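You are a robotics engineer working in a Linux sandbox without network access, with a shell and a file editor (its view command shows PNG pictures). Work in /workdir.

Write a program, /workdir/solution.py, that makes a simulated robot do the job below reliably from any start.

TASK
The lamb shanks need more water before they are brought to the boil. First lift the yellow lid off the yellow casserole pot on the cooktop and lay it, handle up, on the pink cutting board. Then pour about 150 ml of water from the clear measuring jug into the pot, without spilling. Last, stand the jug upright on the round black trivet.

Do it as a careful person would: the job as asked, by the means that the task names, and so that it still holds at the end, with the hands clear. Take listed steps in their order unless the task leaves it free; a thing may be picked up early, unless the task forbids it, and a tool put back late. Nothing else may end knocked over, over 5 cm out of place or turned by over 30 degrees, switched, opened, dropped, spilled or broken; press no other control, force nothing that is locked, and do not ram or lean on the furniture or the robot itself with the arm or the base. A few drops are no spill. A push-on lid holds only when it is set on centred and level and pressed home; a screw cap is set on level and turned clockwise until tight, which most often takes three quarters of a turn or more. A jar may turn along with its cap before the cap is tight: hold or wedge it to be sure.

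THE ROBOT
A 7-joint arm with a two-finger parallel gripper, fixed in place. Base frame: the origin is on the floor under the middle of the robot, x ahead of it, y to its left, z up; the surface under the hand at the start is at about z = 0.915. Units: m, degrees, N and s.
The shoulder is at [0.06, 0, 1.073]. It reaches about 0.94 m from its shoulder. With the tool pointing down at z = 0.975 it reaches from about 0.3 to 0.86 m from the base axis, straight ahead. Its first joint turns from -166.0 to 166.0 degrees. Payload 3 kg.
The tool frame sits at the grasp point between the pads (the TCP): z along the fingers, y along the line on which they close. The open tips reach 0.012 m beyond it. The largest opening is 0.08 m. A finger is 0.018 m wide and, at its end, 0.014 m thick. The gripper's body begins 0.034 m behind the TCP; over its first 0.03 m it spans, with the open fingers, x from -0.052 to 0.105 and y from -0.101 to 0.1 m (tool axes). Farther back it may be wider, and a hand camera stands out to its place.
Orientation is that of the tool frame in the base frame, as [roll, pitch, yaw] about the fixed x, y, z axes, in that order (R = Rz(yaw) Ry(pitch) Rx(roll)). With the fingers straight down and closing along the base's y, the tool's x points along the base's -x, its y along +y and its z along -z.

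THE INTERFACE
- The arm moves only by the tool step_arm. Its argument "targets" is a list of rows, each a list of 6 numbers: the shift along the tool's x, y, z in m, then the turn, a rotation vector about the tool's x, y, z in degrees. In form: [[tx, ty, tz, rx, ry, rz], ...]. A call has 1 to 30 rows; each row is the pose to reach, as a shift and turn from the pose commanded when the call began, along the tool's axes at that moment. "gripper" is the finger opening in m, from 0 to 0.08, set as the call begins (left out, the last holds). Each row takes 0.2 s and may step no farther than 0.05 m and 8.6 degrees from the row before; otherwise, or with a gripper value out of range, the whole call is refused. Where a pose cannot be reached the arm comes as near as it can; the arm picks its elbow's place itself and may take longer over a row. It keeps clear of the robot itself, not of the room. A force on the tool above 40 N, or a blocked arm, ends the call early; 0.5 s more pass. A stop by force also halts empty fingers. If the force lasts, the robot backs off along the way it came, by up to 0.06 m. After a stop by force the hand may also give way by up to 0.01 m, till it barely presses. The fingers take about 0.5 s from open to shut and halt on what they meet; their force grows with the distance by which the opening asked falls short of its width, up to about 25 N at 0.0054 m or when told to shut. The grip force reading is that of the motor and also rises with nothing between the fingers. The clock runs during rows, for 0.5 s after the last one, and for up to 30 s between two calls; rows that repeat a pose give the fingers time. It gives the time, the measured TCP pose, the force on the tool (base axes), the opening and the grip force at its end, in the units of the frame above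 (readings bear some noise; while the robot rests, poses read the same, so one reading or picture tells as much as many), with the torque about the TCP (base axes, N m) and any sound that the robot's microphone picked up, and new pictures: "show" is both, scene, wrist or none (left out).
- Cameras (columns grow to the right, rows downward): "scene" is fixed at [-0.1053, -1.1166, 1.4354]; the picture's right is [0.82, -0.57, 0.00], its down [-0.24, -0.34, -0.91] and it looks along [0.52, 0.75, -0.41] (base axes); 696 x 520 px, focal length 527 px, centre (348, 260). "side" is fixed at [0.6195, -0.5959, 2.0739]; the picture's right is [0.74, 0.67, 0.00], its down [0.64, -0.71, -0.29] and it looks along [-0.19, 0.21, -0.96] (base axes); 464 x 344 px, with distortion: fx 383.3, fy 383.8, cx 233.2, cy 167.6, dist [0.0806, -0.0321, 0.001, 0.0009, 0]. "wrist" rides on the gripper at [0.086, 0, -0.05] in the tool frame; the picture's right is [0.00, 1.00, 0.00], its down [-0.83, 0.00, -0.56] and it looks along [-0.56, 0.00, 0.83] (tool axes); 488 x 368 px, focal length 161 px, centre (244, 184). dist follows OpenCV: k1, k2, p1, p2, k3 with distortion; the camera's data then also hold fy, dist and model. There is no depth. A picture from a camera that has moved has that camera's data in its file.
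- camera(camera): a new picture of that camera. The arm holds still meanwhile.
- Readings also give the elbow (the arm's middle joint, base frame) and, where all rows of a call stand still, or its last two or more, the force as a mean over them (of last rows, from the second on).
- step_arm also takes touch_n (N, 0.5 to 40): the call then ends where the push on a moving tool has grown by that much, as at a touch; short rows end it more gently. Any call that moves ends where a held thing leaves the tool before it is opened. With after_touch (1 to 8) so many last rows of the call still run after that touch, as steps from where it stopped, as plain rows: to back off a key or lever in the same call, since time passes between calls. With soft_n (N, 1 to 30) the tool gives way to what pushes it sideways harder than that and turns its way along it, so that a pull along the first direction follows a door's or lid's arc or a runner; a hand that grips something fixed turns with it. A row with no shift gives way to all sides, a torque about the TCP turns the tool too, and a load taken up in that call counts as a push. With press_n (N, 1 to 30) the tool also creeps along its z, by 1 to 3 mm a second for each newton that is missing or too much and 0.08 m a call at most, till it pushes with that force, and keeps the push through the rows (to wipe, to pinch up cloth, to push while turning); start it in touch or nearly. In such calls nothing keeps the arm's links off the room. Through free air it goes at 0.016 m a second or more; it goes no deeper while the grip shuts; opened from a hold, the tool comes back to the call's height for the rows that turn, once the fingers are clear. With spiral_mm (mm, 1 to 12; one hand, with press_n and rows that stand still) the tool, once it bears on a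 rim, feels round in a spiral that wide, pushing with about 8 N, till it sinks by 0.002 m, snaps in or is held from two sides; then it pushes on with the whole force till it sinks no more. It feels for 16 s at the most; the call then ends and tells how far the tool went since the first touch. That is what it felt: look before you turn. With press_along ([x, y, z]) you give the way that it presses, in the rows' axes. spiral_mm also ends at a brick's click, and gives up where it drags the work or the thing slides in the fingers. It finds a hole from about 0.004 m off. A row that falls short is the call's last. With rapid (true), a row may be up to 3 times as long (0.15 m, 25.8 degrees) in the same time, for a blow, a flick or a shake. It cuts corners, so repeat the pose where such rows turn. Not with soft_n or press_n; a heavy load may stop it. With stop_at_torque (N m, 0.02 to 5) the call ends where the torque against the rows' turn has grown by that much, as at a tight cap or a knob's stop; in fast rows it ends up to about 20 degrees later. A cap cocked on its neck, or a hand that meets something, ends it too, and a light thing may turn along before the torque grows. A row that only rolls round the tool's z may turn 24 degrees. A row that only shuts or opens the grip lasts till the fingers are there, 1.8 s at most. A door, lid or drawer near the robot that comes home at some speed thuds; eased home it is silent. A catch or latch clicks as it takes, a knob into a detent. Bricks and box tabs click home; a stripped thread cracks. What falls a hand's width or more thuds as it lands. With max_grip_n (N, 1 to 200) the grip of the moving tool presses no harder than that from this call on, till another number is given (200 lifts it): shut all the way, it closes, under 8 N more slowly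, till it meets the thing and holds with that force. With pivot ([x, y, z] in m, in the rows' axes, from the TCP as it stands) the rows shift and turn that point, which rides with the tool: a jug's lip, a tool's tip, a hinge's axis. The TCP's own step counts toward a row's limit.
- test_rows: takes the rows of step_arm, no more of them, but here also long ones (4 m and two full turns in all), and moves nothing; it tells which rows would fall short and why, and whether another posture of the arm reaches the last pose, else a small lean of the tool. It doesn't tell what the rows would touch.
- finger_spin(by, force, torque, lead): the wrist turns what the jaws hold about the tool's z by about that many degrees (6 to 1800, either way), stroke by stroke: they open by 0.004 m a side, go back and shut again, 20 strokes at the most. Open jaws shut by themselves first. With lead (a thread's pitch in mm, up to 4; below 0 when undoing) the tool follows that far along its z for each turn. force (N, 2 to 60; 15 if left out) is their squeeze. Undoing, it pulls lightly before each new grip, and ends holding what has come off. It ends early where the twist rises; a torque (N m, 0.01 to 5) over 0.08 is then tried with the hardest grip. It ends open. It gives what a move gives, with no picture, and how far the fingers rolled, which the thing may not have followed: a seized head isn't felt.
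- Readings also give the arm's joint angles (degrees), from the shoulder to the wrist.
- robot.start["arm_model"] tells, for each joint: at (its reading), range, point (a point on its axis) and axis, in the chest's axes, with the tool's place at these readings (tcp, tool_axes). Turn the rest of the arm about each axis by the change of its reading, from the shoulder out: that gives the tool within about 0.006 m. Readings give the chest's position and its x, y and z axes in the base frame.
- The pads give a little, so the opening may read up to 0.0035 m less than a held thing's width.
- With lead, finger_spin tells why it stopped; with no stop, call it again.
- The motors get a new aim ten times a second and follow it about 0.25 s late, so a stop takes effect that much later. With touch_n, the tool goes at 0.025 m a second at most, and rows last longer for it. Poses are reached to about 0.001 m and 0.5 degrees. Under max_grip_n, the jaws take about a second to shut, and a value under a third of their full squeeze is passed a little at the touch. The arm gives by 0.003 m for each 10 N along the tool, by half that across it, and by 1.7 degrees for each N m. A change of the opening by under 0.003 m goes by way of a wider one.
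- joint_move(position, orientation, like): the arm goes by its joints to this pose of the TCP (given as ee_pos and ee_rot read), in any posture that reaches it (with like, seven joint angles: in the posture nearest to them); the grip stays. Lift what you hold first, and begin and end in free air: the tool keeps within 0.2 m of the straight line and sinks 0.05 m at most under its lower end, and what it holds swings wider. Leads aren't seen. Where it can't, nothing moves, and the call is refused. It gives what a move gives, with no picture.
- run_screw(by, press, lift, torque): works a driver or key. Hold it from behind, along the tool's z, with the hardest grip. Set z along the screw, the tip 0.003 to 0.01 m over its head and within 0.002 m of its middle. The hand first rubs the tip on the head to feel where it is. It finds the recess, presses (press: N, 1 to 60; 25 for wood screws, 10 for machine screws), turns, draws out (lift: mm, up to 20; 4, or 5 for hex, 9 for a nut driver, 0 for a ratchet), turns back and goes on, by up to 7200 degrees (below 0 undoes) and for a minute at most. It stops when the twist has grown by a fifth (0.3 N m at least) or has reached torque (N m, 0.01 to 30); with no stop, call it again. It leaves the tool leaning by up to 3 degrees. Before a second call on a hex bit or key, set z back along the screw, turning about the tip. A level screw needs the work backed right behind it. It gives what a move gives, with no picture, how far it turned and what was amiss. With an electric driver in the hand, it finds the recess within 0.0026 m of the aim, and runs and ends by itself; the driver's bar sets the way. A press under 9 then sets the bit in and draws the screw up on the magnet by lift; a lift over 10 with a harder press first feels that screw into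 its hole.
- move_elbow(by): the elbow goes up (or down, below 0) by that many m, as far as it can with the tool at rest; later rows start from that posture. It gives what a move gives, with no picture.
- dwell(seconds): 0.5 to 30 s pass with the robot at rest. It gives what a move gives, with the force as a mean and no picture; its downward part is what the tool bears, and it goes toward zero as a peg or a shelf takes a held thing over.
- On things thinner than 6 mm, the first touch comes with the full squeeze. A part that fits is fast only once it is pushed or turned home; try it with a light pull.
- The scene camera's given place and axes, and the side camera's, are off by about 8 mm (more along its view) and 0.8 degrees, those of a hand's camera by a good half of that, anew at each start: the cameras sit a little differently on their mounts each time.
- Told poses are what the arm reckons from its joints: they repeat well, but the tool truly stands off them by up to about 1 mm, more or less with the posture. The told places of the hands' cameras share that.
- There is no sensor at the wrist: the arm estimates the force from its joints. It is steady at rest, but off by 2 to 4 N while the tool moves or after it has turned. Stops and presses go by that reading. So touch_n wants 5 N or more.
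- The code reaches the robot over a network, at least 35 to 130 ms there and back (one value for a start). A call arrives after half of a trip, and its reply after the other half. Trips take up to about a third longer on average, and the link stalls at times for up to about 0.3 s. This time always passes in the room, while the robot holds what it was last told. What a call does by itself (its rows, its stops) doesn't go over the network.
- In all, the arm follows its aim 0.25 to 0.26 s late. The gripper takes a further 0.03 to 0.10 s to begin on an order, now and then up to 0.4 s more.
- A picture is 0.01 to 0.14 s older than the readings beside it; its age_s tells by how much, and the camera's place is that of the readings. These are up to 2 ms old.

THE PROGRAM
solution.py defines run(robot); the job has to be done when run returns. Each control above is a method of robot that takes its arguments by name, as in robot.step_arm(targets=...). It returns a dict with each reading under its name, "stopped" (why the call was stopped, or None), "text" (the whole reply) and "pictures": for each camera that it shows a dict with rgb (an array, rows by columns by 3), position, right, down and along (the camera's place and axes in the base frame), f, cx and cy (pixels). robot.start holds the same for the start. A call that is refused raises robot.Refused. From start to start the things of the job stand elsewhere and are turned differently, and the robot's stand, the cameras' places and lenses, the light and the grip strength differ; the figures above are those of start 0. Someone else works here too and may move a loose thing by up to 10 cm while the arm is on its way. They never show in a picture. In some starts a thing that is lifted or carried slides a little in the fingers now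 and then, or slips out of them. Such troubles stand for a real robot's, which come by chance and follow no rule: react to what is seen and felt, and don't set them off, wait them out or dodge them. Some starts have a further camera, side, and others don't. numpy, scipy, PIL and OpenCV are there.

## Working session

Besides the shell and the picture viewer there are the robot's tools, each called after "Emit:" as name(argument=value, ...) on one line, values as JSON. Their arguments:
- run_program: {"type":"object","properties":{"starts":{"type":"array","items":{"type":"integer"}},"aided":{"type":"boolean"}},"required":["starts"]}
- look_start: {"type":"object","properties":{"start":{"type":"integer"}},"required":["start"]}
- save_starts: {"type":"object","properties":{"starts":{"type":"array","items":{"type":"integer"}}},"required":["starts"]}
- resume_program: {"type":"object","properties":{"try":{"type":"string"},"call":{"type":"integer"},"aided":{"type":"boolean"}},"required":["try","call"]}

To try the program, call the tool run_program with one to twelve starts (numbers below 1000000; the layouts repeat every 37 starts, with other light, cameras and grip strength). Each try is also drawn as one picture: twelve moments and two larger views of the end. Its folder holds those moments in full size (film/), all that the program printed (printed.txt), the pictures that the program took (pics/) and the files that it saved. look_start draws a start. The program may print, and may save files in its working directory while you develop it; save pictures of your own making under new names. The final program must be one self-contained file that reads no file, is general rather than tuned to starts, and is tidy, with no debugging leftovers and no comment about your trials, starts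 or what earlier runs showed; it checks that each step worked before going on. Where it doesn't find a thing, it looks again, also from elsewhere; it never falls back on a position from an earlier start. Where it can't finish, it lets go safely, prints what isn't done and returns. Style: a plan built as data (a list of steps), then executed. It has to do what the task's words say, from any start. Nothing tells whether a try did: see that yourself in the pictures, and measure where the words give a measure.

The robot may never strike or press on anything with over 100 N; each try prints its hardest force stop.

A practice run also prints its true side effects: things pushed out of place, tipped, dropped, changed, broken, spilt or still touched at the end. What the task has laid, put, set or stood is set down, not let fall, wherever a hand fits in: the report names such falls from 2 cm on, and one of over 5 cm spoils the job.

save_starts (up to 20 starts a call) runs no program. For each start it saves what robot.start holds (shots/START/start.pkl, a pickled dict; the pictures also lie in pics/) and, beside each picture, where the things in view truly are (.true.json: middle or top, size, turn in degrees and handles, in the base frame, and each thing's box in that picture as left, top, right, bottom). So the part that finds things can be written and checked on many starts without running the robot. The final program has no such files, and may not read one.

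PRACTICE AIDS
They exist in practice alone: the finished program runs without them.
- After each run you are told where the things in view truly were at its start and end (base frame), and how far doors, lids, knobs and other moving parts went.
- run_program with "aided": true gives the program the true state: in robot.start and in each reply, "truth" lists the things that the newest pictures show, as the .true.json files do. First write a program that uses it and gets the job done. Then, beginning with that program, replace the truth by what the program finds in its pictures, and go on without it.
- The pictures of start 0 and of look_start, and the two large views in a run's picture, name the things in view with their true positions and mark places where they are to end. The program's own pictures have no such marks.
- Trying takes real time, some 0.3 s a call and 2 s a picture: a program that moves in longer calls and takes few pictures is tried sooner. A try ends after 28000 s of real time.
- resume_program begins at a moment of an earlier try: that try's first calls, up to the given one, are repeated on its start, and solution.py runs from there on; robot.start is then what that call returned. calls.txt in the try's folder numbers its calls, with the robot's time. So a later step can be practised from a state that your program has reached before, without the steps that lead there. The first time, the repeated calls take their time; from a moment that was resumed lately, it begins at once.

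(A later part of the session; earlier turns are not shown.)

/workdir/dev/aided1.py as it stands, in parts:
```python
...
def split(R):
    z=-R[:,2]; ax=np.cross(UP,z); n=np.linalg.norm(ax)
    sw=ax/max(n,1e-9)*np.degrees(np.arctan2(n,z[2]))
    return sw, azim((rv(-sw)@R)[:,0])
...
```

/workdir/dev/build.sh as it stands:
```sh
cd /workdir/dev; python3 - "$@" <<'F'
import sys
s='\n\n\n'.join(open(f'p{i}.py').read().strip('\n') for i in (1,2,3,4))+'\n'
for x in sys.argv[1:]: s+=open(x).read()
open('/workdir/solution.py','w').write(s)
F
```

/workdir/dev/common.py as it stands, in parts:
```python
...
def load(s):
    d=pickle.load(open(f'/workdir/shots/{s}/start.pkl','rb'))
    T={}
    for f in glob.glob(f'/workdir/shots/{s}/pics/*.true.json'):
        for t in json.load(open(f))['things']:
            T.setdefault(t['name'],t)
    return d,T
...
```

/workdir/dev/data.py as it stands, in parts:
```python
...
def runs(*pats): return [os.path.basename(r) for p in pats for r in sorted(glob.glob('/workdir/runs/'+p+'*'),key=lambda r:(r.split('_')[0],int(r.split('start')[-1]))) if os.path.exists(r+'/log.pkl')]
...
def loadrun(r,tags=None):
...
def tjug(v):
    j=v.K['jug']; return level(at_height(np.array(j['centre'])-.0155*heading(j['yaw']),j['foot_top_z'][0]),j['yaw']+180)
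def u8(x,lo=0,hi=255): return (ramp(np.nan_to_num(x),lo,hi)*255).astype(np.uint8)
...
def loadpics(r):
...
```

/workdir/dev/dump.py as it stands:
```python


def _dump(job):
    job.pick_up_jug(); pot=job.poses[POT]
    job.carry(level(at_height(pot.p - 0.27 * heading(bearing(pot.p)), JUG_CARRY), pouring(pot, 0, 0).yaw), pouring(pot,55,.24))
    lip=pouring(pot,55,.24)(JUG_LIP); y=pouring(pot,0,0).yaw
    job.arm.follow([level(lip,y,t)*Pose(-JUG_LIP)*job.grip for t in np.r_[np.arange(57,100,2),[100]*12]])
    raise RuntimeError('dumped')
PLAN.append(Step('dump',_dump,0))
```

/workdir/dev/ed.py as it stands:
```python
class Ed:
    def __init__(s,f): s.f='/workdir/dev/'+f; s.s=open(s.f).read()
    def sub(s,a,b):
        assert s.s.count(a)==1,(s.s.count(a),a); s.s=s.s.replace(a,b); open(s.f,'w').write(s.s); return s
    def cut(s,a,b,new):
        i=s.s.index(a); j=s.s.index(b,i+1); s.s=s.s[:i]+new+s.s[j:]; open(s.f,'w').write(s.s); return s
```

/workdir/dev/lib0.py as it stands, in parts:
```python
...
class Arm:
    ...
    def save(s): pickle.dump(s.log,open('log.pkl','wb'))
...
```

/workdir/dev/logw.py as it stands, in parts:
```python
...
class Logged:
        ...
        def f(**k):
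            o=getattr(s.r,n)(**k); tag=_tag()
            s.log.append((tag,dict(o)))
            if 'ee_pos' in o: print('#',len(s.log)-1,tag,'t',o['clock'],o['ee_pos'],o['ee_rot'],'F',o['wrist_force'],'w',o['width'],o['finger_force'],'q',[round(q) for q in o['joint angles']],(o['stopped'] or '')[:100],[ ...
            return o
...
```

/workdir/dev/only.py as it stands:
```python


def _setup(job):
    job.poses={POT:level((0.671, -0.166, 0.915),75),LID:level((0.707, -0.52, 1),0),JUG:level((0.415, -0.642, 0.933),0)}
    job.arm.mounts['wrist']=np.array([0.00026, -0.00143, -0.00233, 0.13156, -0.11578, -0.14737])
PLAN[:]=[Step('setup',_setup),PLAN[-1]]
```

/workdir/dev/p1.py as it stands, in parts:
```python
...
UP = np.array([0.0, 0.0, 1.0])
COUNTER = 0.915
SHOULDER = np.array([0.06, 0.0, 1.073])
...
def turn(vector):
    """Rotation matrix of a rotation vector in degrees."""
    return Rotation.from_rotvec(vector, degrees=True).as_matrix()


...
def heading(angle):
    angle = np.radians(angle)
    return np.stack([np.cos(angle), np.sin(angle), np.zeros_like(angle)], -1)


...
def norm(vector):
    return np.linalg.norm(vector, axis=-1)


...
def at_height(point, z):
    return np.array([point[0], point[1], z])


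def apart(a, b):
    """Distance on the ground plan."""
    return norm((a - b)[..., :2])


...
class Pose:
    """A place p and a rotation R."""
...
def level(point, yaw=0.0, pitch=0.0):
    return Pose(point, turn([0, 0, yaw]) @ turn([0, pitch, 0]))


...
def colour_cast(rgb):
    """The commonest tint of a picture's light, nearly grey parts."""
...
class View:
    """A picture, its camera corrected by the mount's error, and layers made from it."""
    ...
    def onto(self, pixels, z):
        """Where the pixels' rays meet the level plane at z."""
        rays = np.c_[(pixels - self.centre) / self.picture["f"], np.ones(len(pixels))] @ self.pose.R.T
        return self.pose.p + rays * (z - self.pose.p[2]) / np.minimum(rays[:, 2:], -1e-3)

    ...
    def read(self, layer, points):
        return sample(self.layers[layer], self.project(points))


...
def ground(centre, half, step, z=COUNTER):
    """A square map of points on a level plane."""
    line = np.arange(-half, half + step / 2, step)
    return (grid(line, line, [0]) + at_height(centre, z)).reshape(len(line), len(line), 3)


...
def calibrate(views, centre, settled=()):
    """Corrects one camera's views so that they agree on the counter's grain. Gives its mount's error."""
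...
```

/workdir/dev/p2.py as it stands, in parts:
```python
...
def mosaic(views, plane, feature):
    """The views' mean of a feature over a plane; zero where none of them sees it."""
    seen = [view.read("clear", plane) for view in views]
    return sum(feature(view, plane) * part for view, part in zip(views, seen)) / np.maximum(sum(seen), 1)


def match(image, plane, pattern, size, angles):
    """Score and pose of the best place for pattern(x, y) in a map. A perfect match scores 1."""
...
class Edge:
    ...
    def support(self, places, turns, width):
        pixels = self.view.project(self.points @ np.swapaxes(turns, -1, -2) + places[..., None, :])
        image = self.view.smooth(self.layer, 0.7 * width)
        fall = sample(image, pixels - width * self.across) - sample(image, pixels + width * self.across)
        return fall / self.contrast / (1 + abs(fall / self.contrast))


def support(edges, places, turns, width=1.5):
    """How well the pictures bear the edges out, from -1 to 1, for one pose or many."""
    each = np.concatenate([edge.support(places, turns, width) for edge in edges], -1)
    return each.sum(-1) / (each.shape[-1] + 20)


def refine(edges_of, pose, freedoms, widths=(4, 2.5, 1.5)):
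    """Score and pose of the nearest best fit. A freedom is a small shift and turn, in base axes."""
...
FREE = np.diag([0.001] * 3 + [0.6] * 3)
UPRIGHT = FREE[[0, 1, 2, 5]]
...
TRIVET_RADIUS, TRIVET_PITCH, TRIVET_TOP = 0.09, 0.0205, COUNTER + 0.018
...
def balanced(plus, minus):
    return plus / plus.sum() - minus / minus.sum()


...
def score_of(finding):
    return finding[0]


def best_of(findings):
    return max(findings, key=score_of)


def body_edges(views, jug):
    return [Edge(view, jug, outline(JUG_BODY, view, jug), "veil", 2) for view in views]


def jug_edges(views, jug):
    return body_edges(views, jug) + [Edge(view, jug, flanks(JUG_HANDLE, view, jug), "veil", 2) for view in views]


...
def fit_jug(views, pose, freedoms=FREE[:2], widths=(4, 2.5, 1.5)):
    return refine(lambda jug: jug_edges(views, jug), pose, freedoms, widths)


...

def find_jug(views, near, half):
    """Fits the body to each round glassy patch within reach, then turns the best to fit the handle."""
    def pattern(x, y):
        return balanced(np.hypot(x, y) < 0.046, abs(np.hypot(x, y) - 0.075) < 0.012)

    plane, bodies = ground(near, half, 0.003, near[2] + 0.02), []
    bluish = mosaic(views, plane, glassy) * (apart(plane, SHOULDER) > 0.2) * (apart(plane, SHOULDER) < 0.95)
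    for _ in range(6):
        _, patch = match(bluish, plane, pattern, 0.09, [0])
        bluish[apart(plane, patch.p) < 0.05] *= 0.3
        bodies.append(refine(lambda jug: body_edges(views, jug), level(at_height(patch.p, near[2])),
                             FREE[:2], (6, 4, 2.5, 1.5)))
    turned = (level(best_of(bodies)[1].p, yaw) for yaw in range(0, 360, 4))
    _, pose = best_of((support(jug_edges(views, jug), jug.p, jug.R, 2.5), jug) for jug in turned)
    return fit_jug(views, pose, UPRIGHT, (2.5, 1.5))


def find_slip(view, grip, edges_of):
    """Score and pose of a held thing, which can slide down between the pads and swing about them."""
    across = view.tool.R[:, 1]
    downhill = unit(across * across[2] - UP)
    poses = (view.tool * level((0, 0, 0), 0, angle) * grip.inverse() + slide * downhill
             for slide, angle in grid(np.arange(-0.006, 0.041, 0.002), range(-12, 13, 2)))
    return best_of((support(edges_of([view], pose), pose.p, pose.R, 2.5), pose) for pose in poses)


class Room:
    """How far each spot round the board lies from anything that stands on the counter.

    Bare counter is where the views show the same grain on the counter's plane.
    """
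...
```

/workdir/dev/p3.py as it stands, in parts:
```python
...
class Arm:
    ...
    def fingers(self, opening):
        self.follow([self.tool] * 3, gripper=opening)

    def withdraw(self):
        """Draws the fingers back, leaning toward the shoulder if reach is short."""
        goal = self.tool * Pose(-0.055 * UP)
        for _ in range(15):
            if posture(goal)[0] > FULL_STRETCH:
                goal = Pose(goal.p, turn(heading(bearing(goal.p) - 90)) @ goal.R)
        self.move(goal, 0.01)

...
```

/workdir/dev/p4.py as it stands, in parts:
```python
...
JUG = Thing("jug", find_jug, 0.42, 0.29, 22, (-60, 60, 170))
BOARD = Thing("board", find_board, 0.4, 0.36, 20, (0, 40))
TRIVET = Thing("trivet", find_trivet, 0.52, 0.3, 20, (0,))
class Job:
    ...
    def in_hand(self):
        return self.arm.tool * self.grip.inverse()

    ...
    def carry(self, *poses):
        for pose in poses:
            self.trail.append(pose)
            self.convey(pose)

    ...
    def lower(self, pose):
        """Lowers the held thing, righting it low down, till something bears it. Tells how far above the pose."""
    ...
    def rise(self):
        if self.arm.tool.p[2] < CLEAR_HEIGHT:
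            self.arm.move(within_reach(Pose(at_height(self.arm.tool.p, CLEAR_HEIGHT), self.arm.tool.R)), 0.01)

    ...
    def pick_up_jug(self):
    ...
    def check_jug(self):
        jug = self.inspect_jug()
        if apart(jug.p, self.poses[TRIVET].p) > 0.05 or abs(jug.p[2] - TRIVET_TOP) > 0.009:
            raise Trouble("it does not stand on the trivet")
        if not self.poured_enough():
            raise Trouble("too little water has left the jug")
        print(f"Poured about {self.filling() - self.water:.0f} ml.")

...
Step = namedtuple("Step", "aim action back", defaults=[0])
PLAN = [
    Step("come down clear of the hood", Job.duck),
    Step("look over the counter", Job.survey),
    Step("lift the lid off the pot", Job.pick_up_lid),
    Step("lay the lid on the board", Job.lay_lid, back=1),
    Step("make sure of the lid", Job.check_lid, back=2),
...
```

View /workdir/runs/046_start1031/film.png

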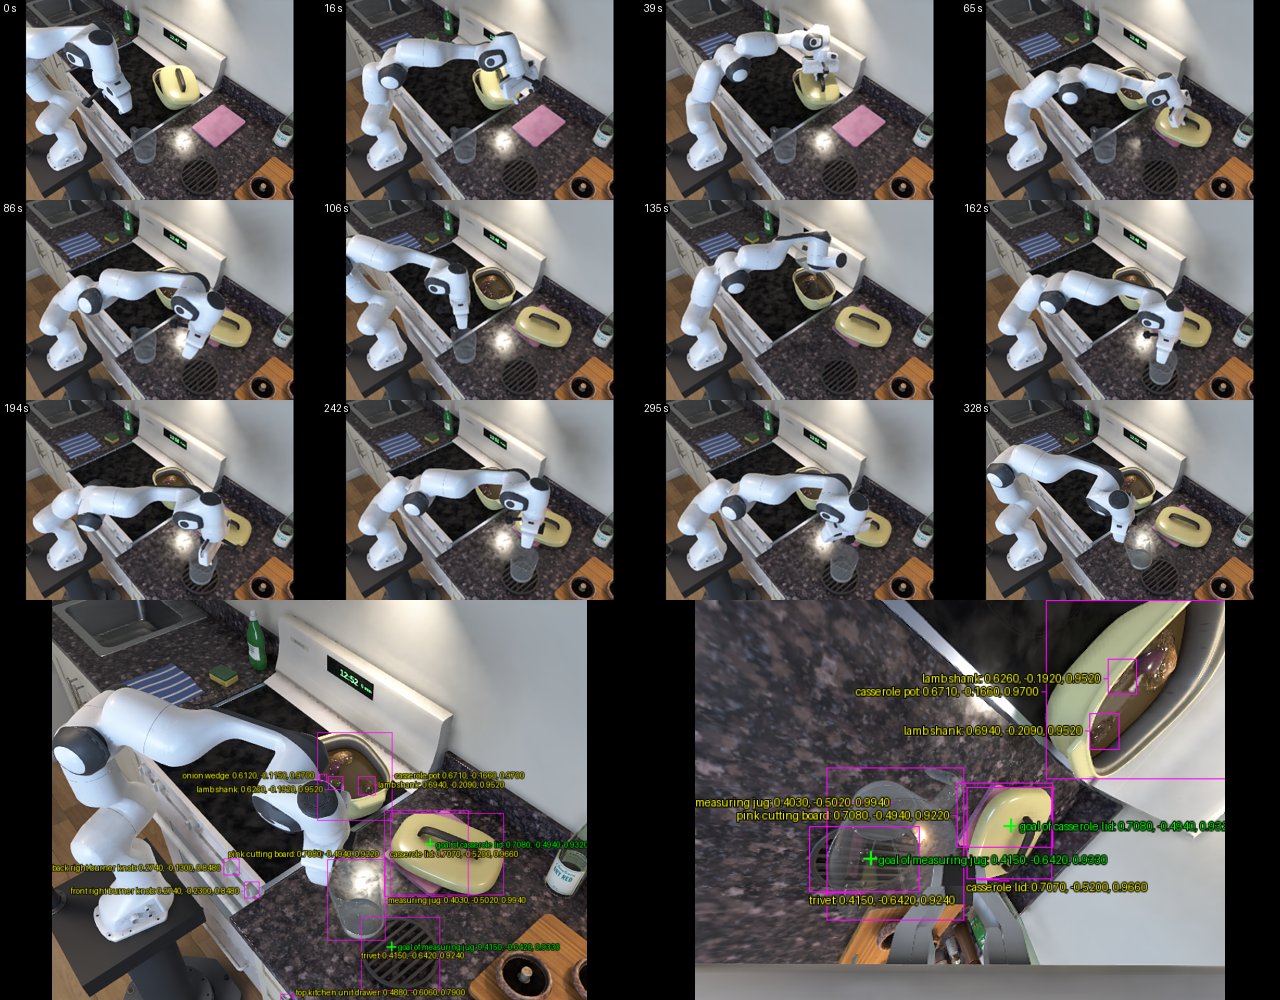

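```bash
cd /workdir/dev; python3 - <<'E'
from ed import Ed
Ed('p2.py').cut('def find_jug(','def find_slip(','''def find_jug(views, near, half):
    """Fits the body to each round glassy patch within reach, then turns the best to fit the handle.

    The jug is taken to lean only where that fits clearly better.
    """
    def pattern(x, y):
        return balanced(np.hypot(x, y) < 0.046, abs(np.hypot(x, y) - 0.075) < 0.012)

    def fit_body(pose, freedoms):
        return refine(lambda jug: body_edges(views, jug), pose, freedoms, (6, 4, 2.5, 1.5))

    def fit_whole(body, freedoms):
        turned = (body * level((0, 0, 0), yaw) for yaw in range(0, 360, 4))
        _, pose = best_of((support(jug_edges(views, jug), jug.p, jug.R, 2.5), jug) for jug in turned)
        return fit_jug(views, pose, freedoms, (2.5, 1.5))

    plane, bodies = ground(near, half, 0.003, near[2] + 0.02), []
    bluish = mosaic(views, plane, glassy) * (apart(plane, SHOULDER) > 0.2) * (apart(plane, SHOULDER) < 0.95)
    for _ in range(6):
        _, patch = match(bluish, plane, pattern, 0.09, [0])
        bluish[apart(plane, patch.p) < 0.05] *= 0.3
        bodies += [fit_body(level(at_height(patch.p, z)), FREE[:2]) for z in (COUNTER, TRIVET_TOP)]
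    score, upright = fit_whole(best_of(bodies)[1], UPRIGHT)
    leans = (Pose(at_height(upright.p, COUNTER + 0.06), turn(10 * heading(angle))) * Pose(-0.05 * UP)
             for angle in range(0, 360, 60))
    leaning = fit_whole(best_of(fit_body(pose, FREE[:5]) for pose in leans)[1], FREE)
    return leaning if score_of(leaning) > max(score + 0.08, 0.45) else (score, upright)


''')
Ed('p4.py').sub('''abs(jug.p[2] - TRIVET_TOP) > 0.009:''','''abs(jug.p[2] - TRIVET_TOP) > 0.009 or jug.tilt > 5:''')
E
cat > t38.py <<'E'
from data import *
np.save('/tmp/mount_046_start1031.npy',eval(open('only.py').read().split("'wrist']=")[1].split('\n')[0]))
import data
rec=[]; ff=fit_jug
def spy(*a):
    r=ff(*a); rec.append(r); return r
data.fit_jug=spy
D=[]
for r in runs(*sys.argv[1:]):
    V=loadrun(r,['pick_up_jug.locate','check_jug.locate'])
    for k in range(0,len(V)-2,3):
        t=V[k:k+3]; near=at_height(t[0].onto(t[0].centre[None],COUNTER)[0],COUNTER); t0=time.time(); s,j=find_jug(t,near,.26)
        e=(j.p-tjug(t[0]).p)*1000 if 'jug' in t[0].K else None
        D.append((s,rec[-1][0]-rec[-2][0],time.time()-t0,0 if e is None else norm(e)))
        if e is None or norm(e)>4 or j.tilt>0.1: print(r,t[0].i,'%.2f'%s,j.p,e,'lean gain %.2f tilt %.1f'%(D[-1][1],rec[-1][1].tilt))
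print(len(D),np.min(D,0),np.max(D,0))
E
(python3 t38.py 046 036 037 >/tmp/o1 & python3 t38.py 032 038 039 > /tmp/o2; wait); cat /tmp/o1 /tmp/o2; tail -1 ../runs/046_start1031/calls.txt
```

```text
038_start149 119 0.21 [ 0.522 -0.512  0.918] [192.713 302.995 -15.335] lean gain 0.09 tilt 23.3
62 [ 0.212 -0.004  0.988  0.585] [  0.731   0.092   1.279 359.415]
172 327.5 s step_armTraceback (most recent call last):
  File "/workdir/dev/t38.py", line 10, in <module>
    V=loadrun(r,['pick_up_jug.locate','check_jug.locate'])
  File "/workdir/dev/data.py", line 9, in loadrun
    L=pickle.load(open(f'/workdir/runs/{r}/log.pkl','rb')); cast=colour_cast(L[0][1]['pictures']['wrist']['rgb'])
                                                                             ~~~~~~~~~~~~~~~~~~~^^^^^^^^^
KeyError: 'wrist'
```

```bash
cd /workdir/dev; sed -i "s/cast=colour_cast(L\[0\]\[1\]\['pictures'\]\['wrist'\]\['rgb'\])/cast=colour_cast(next(o for _,o in L if 'wrist' in o.get('pictures',{}))['pictures']['wrist']['rgb'])/" data.py; cat > t39.py <<'E'
from data import *
t=loadrun('038_start149',['check_jug.locate'])[:3]; ims=[]
for z in (COUNTER,TRIVET_TOP):
    near=at_height(t[0].onto(t[0].centre[None],COUNTER)[0],z); print(near)
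    plane=ground(near,.26,.003,z+.02); b=mosaic(t,plane,glassy)*(apart(plane,SHOULDER)<.95); ims.append(u8(b,0,1))
    pat=lambda x,y: balanced(np.hypot(x, y) < 0.046, abs(np.hypot(x, y) - 0.075) < 0.012)
    for _ in range(6):
        s,p=match(b,plane,pat,.09,[0]); b[apart(plane,p.p)<.05]*=.3
        print('%.2f'%s,p.p,[round(float(refine(lambda j: body_edges(t,j),level(at_height(p.p,h)),FREE[:2],(6,4,2.5,1.5))[0]),2) for h in (COUNTER,TRIVET_TOP)])
E
python3 t39.py & python3 t38.py 046 036 037 >/tmp/o1; wait; cat /tmp/o1
```

```text
[ 0.286 -0.7    0.915]
0.16 [ 0.344 -0.858  0.935] [0.14, 0.15]
0.16 [ 0.293 -0.804  0.935] [0.15, 0.14]
0.10 [ 0.416 -0.828  0.935] [0.06, 0.08]
0.10 [ 0.125 -0.498  0.935] [0.15, 0.18]
0.09 [ 0.491 -0.501  0.935] [0.2, 0.19]
0.07 [ 0.362 -0.762  0.935] [0.12, 0.1]
[ 0.286 -0.7    0.933]
0.17 [ 0.347 -0.855  0.953] [0.14, 0.15]
0.17 [ 0.296 -0.801  0.953] [0.15, 0.14]
0.10 [ 0.413 -0.813  0.953] [0.07, 0.13]
0.09 [ 0.479 -0.504  0.953] [0.1, 0.17]
0.09 [ 0.128 -0.507  0.953] [0.17, 0.18]
0.07 [ 0.359 -0.759  0.953] [0.12, 0.1]
046_start1031 4 0.63 [ 0.417 -0.642  0.934] None lean gain 0.00 tilt 0.9
046_start1031 21 0.62 [ 0.427 -0.638  0.933] None lean gain -0.00 tilt 0.5
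046_start1031 32 0.64 [ 0.427 -0.637  0.934] None lean gain 0.01 tilt 1.3
046_start1031 40 0.64 [ 0.427 -0.637  0.934] None lean gain 0.01 tilt 1.4
046_start1031 48 0.64 [ 0.427 -0.637  0.934] None lean gain 0.01 tilt 1.2
046_start1031 56 0.65 [ 0.427 -0.637  0.934] None lean gain 0.00 tilt 1.0
46 [ 0.516 -0.177  0.951  0.   ] [0.758 0.01  2.026 2.671]
```

```bash
cd /workdir/dev; python3 - <<'E'
from ed import Ed
Ed('p2.py').sub('''    plane, bodies = ground(near, half, 0.003, near[2] + 0.02), []''','''    plane, places = ground(near, half, 0.003, near[2] + 0.02), [near]''').sub('''        bodies += [fit_body(level(at_height(patch.p, z)), FREE[:2]) for z in (COUNTER, TRIVET_TOP)]
''','''        places.append(patch.p)
    bodies = (fit_body(level(at_height(place, z)), FREE[:2]) for place in places for z in (COUNTER, TRIVET_TOP))
''').sub('"""Fits the body to each round glassy patch within reach, then turns the best to fit the handle.','"""Fits the body where it is expected and to each round glassy patch, then turns the best to fit the handle.')
s=open('only.py').read().replace("PLAN[:]=[Step('setup',_setup),PLAN[-1]]","""    job.poses.update({JUG:level((.41,-.52,.915)),BOARD:level((.708,-.494,.929),1),TRIVET:level((.415,-.642,.933))})
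    job.pours,job.water,job.fillings=1,150,[(1,300)]
    job.arm.mounts['scene']=np.array(SC)
PLAN[:]=[Step('setup',_setup)]+PLAN[6:]""")
from data import *
V=loadpics('044_start1031')[:6]; f=sorted(glob.glob('/workdir/runs/044_start1031/pics/*_scene.png'))[3]; p=json.load(open(f[:-3]+'json')); p['rgb']=cv2.imread(f)[...,::-1]
m=calibrate([View(p,cast=colour_cast(p['rgb']))],np.mean([v.pose.p for v in V],0),V)
open('rest.py','w').write(s.replace('SC',str([round(float(x),5) for x in m])))
E
sh build.sh logw.py rest.py
```

```text
(no output)
```

Emit:
resume_program(try="046_start1031", call=172)

```text
start 1031: the program ran to its end; ended at 472 s after 73 calls; force stops 0; side effects: none; picture: runs/047_start1031/film.png
truly, at the start (base frame, m): casserole lid middle [0.678, -0.209, 1.06], turned -119.0 degrees; pink cutting board middle [0.708, -0.494, 0.922], turned 1.0 degrees; measuring jug middle [0.294, -0.371, 0.987], turned 90.0 degrees; casserole pot middle [0.671, -0.166, 0.97], turned -105.0 degrees; trivet top [0.415, -0.642, 0.933], turned 0.0 degrees
truly, at the end (base frame, m): casserole lid middle [0.707, -0.52, 0.966], turned -69.0 degrees; pink cutting board middle [0.708, -0.494, 0.922], turned 1.0 degrees; measuring jug middle [0.414, -0.627, 1.005], turned 102.0 degrees; casserole pot middle [0.671, -0.166, 0.97], turned -105.0 degrees; trivet middle [0.415, -0.642, 0.924], turned 0.0 degrees; front right burner knob middle [0.274, -0.23, 0.848], turned to 0.0 degrees (shut 0.0, open 190.0); onion wedge middle [0.599, -0.166, 0.969], turned 44.0 degrees
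truly, parts that move: front right burner knob turns from 0 (shut) to 190 (open) degrees: 0 at the start, 0 to 0 on the way, 0 at the end; top kitchen unit drawer slides from 0 (shut) to 635 (open) mm: 0 at the start, 0 to 0 on the way, 0 at the end; back right burner knob turns from 0 (shut) to 190 (open) degrees: 0 at the start, 0 to 0 on the way, 0 at the end; oven dial turns from 0 (shut) to 240 (open) degrees: 0 at the start, 0 to 0 on the way, 0 at the end
```

```bash
cd /workdir/dev; sh build.sh; grep -v '^#' ../runs/047_start1031/printed.txt | cut -c1-150 | head -24
```

```text
@ 8 pick_up_jug.locate fit_jug 0.6268 [ 0.4502 -0.6125  0.934 ] y-159.0 t0.0  0.0s
@ 8 pick_up_jug.locate fit_jug 0.6293 [ 0.4503 -0.6098  0.9341] y-159.4 t1.3  0.1s
@ 8 pick_up_jug.locate find_jug 0.6268 [ 0.4502 -0.6125  0.934 ] y-159.0 t0.0  1.3s
@ 15 pick_up_jug.locate fit_jug 0.5916 [ 0.4506 -0.6122  0.9347] y-159.1 t0.0  0.0s
@ 15 pick_up_jug.locate fit_jug 0.594 [ 0.4513 -0.612   0.9346] y-159.3 t0.5  0.1s
@ 15 pick_up_jug.locate find_jug 0.5916 [ 0.4506 -0.6122  0.9347] y-159.1 t0.0  1.4s
@ 15 pick_up_jug.gauge find_water 0.5335 165 ML 165 0.1s
@ 20 pick_up_jug.take fit_jug 0.5375 [ 0.4511 -0.6117  0.9347] y-159.1 t0.0  0.1s
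@ 25 pick_up_jug.check_grip find_slip 0.4939 [ 0.4499 -0.6128  0.9873] y-159.7 t11.8 SLIP -0 0 0.3s
@ 29 pick_up_jug.check_grip find_slip 0.4542 [ 0.4509 -0.6144  0.9856] y-80.3 t15.0 SLIP 2 -0 0.4s
@ 42 pick_up_jug.locate fit_jug 0.6631 [ 0.4486 -0.612   0.9345] y-80.8 t0.0  0.0s
@ 42 pick_up_jug.locate fit_jug 0.6626 [ 0.449  -0.6113  0.9344] y-80.8 t0.5  0.0s
@ 42 pick_up_jug.locate find_jug 0.6631 [ 0.4486 -0.612   0.9345] y-80.8 t0.0  1.5s
@ 42 pick_up_jug.gauge find_water 0.5177 162 ML 162 0.2s
@ 47 pick_up_jug.take fit_jug 0.6572 [ 0.4484 -0.6121  0.9345] y-80.8 t0.0  0.0s
@ 52 pick_up_jug.check_grip find_slip 0.5953 [ 0.449  -0.613   0.9842] y-79.5 t17.7 SLIP 8 0 0.4s
@ 53 stand_jug.has_moved find_trivet 0.6125 [ 0.415 -0.642  0.933] y0.0 t0.0  0.3s
@ 55 stand_jug.check_grip find_slip 0.4956 [ 0.3306 -0.4984  0.9802] y-77.2 t27.0 SLIP 8 -0 0.4s
@ 56 stand_jug.has_moved find_trivet 0.8429 [ 0.415 -0.642  0.933] y0.0 t0.0  0.1s
@ 58 stand_jug.has_moved find_trivet 0.4311 [ 0.4125 -0.6395  0.933 ] y4.0 t0.0  0.2s
@ 59 stand_jug.check_grip find_slip 0.5915 [ 0.4146 -0.6431  0.9707] y-78.9 t16.2 SLIP 8 0 0.4s
@ 72 check_jug.locate fit_jug 0.6305 [ 0.4167 -0.6407  0.9341] y-78.6 t0.0  0.1s
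@ 72 check_jug.locate fit_jug 0.6298 [ 0.4171 -0.6403  0.934 ] y-78.6 t0.3  0.0s
@ 72 check_jug.locate find_jug 0.6305 [ 0.4167 -0.6407  0.9341] y-78.6 t0.0  1.5s
```

```bash
cd /workdir/dev; tail -1 ../runs/047_start1031/calls.txt; python3 - <<'E'
s=open('rest.py').read().replace("PLAN[:]=[Step('setup',_setup)]+PLAN[6:]","""def _stage(job):
    job.pick_up_jug(); g=level((.415-.115*.5,-.642+.115*.866,.933),job.in_hand().yaw)
    job.carry(g+.024*UP); job.lower(g)
    for w in (.01,.02,.03,.04,.05,.06): job.arm.fingers(w)
    job.poses[JUG],job.held=g,None; job.arm.withdraw(); job.rise()
PLAN[:]=[Step('setup',_setup),Step('stage',_stage)]+PLAN[6:]""")
open('lean.py','w').write(s)
E
sh build.sh logw.py dump.py lean.py
```

```text
245 471.5 s step_arm
```

Emit:
resume_program(try="047_start1031", call=245)

```text
start 1031: the program ran to its end; ended at 695 s after 116 calls; force stops 0; side effects: water jug tipped; spilled 162 ml or g; water jug is still touched; something was spilt; picture: runs/048_start1031/film.png
truly, at the start (base frame, m): casserole lid middle [0.678, -0.209, 1.06], turned -119.0 degrees; pink cutting board middle [0.708, -0.494, 0.922], turned 1.0 degrees; measuring jug middle [0.294, -0.371, 0.987], turned 90.0 degrees; casserole pot middle [0.671, -0.166, 0.97], turned -105.0 degrees; trivet top [0.415, -0.642, 0.933], turned 0.0 degrees
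truly, at the end (base frame, m): casserole lid middle [0.707, -0.52, 0.966], turned -69.0 degrees; pink cutting board middle [0.708, -0.494, 0.922], turned 1.0 degrees; measuring jug middle [0.456, -0.048, 1.212], turned -116.0 degrees; casserole pot middle [0.671, -0.166, 0.97], turned -105.0 degrees; trivet top [0.415, -0.645, 0.933], turned 1.0 degrees; onion wedge middle [0.612, -0.115, 0.97], turned 71.0 degrees; onion wedge middle [0.599, -0.166, 0.969], turned 44.0 degrees; onion wedge middle [0.665, -0.12, 0.981], turned -148.0 degrees; lamb shank middle [0.626, -0.192, 0.952], turned -101.0 degrees; lamb shank middle [0.689, -0.089, 0.956], turned 162.0 degrees; lamb shank middle [0.694, -0.209, 0.952], turned 76.0 degrees; back right burner knob middle [0.274, -0.13, 0.848], turned to 0.0 degrees (shut 0.0, open 190.0)
truly, parts that move: front right burner knob turns from 0 (shut) to 190 (open) degrees: 0 at the start, 0 to 0 on the way, 0 at the end; back right burner knob turns from 0 (shut) to 190 (open) degrees: 0 at the start, 0 to 0 on the way, 0 at the end; oven dial turns from 0 (shut) to 240 (open) degrees: 0 at the start, 0 to 0 on the way, 0 at the end; top kitchen unit drawer slides from 0 (shut) to 635 (open) mm: 0 at the start, 0 to 0 on the way, 0 at the end
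```

```bash
cd /workdir/dev; sh build.sh; grep -v '^#' ../runs/048_start1031/printed.txt | grep -v -E 'locate fit_jug|has_moved' | cut -c1-130 | head -30
```

```text
@ 8 pick_up_jug.locate find_jug 0.6638 [ 0.4185 -0.64    0.9346] y-77.9 t0.0  1.3s
@ 15 pick_up_jug.locate find_jug 0.662 [ 0.4177 -0.6395  0.9345] y-78.5 t0.0  1.3s
@ 15 pick_up_jug.gauge find_water 0.5027 159 ML 159 0.2s
@ 18 pick_up_jug.take fit_jug 0.6676 [ 0.4174 -0.6399  0.9345] y-78.5 t0.0  0.0s
@ 23 pick_up_jug.check_grip find_slip 0.5787 [ 0.4159 -0.6409  0.9886] y-77.4 t15.8 SLIP 2 -0 0.3s
@ 41 pick_up_jug.locate find_jug 0.5664 [ 0.3609 -0.5507  0.9297] y-93.4 t16.1  1.2s
@ 41 pick_up_jug.gauge find_water 0.4297 159 ML 159 0.1s
@ 44 pick_up_jug.take fit_jug 0.6053 [ 0.3606 -0.5508  0.9297] y-93.4 t16.1  0.0s
@ 49 pick_up_jug.check_grip find_slip 0.4454 [ 0.3447 -0.5448  0.952 ] y-93.5 t9.9 SLIP 16 -8 0.3s
Could not pick up the jug: the jug has slid in the fingers
@ 50 let_go.check_grip find_slip 0.36 [ 0.3484 -0.5468  0.9545] y-93.4 t11.3 SLIP 14 -6 0.3s
@ 65 pick_up_jug.locate find_jug 0.5856 [ 0.3573 -0.5466  0.9278] y-91.8 t13.9  1.2s
@ 65 pick_up_jug.gauge find_water 0.4542 159 ML 159 0.1s
@ 70 pick_up_jug.take fit_jug 0.627 [ 0.3568 -0.5468  0.9278] y-91.8 t13.9  0.0s
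@ 75 pick_up_jug.check_grip find_slip 0.5024 [ 0.3578 -0.5465  0.9692] y-91.8 t13.9 SLIP -0 -0 0.3s
@ 78 stand_jug.check_grip find_slip 0.5961 [ 0.329  -0.4982  0.9787] y-87.3 t26.5 SLIP 2 0 0.3s
@ 82 stand_jug.check_grip find_slip 0.5873 [ 0.414  -0.6439  0.9707] y-88.4 t19.1 SLIP 2 -0 0.3s
@ 95 check_jug.locate find_jug 0.6432 [ 0.4169 -0.6419  0.9337] y-88.9 t0.0  1.3s
@ 95 check_jug.gauge find_water 0.4848 168 ML 168 0.1s
Poured about 132 ml.
@ 102 pick_up_jug.locate find_jug 0.6374 [ 0.4166 -0.6425  0.9339] y-88.9 t0.0  1.2s
@ 102 pick_up_jug.gauge find_water 0.4802 168 ML 168 0.1s
@ 107 pick_up_jug.take fit_jug 0.6661 [ 0.4171 -0.6418  0.9339] y-88.9 t0.0  0.0s
@ 112 pick_up_jug.check_grip find_slip 0.5712 [ 0.4155 -0.6433  0.9906] y-87.7 t16.1 SLIP -0 -0 0.3s
Traceback (most recent call last):
  File "solution.py", line 1259, in run
    try: _run(_L)
         ~~~~^^^^
  File "solution.py", line 1210, in run
    if attempt(step, job):
```

```bash
cd /workdir && wc -l solution.py && awk 'length>120' solution.py | head && grep -n "truth\|pickle\|open(" solution.py | head; python3 -c "import ast;ast.parse(open('solution.py').read());print('ok')"
```

```text
1219 solution.py
ok
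```

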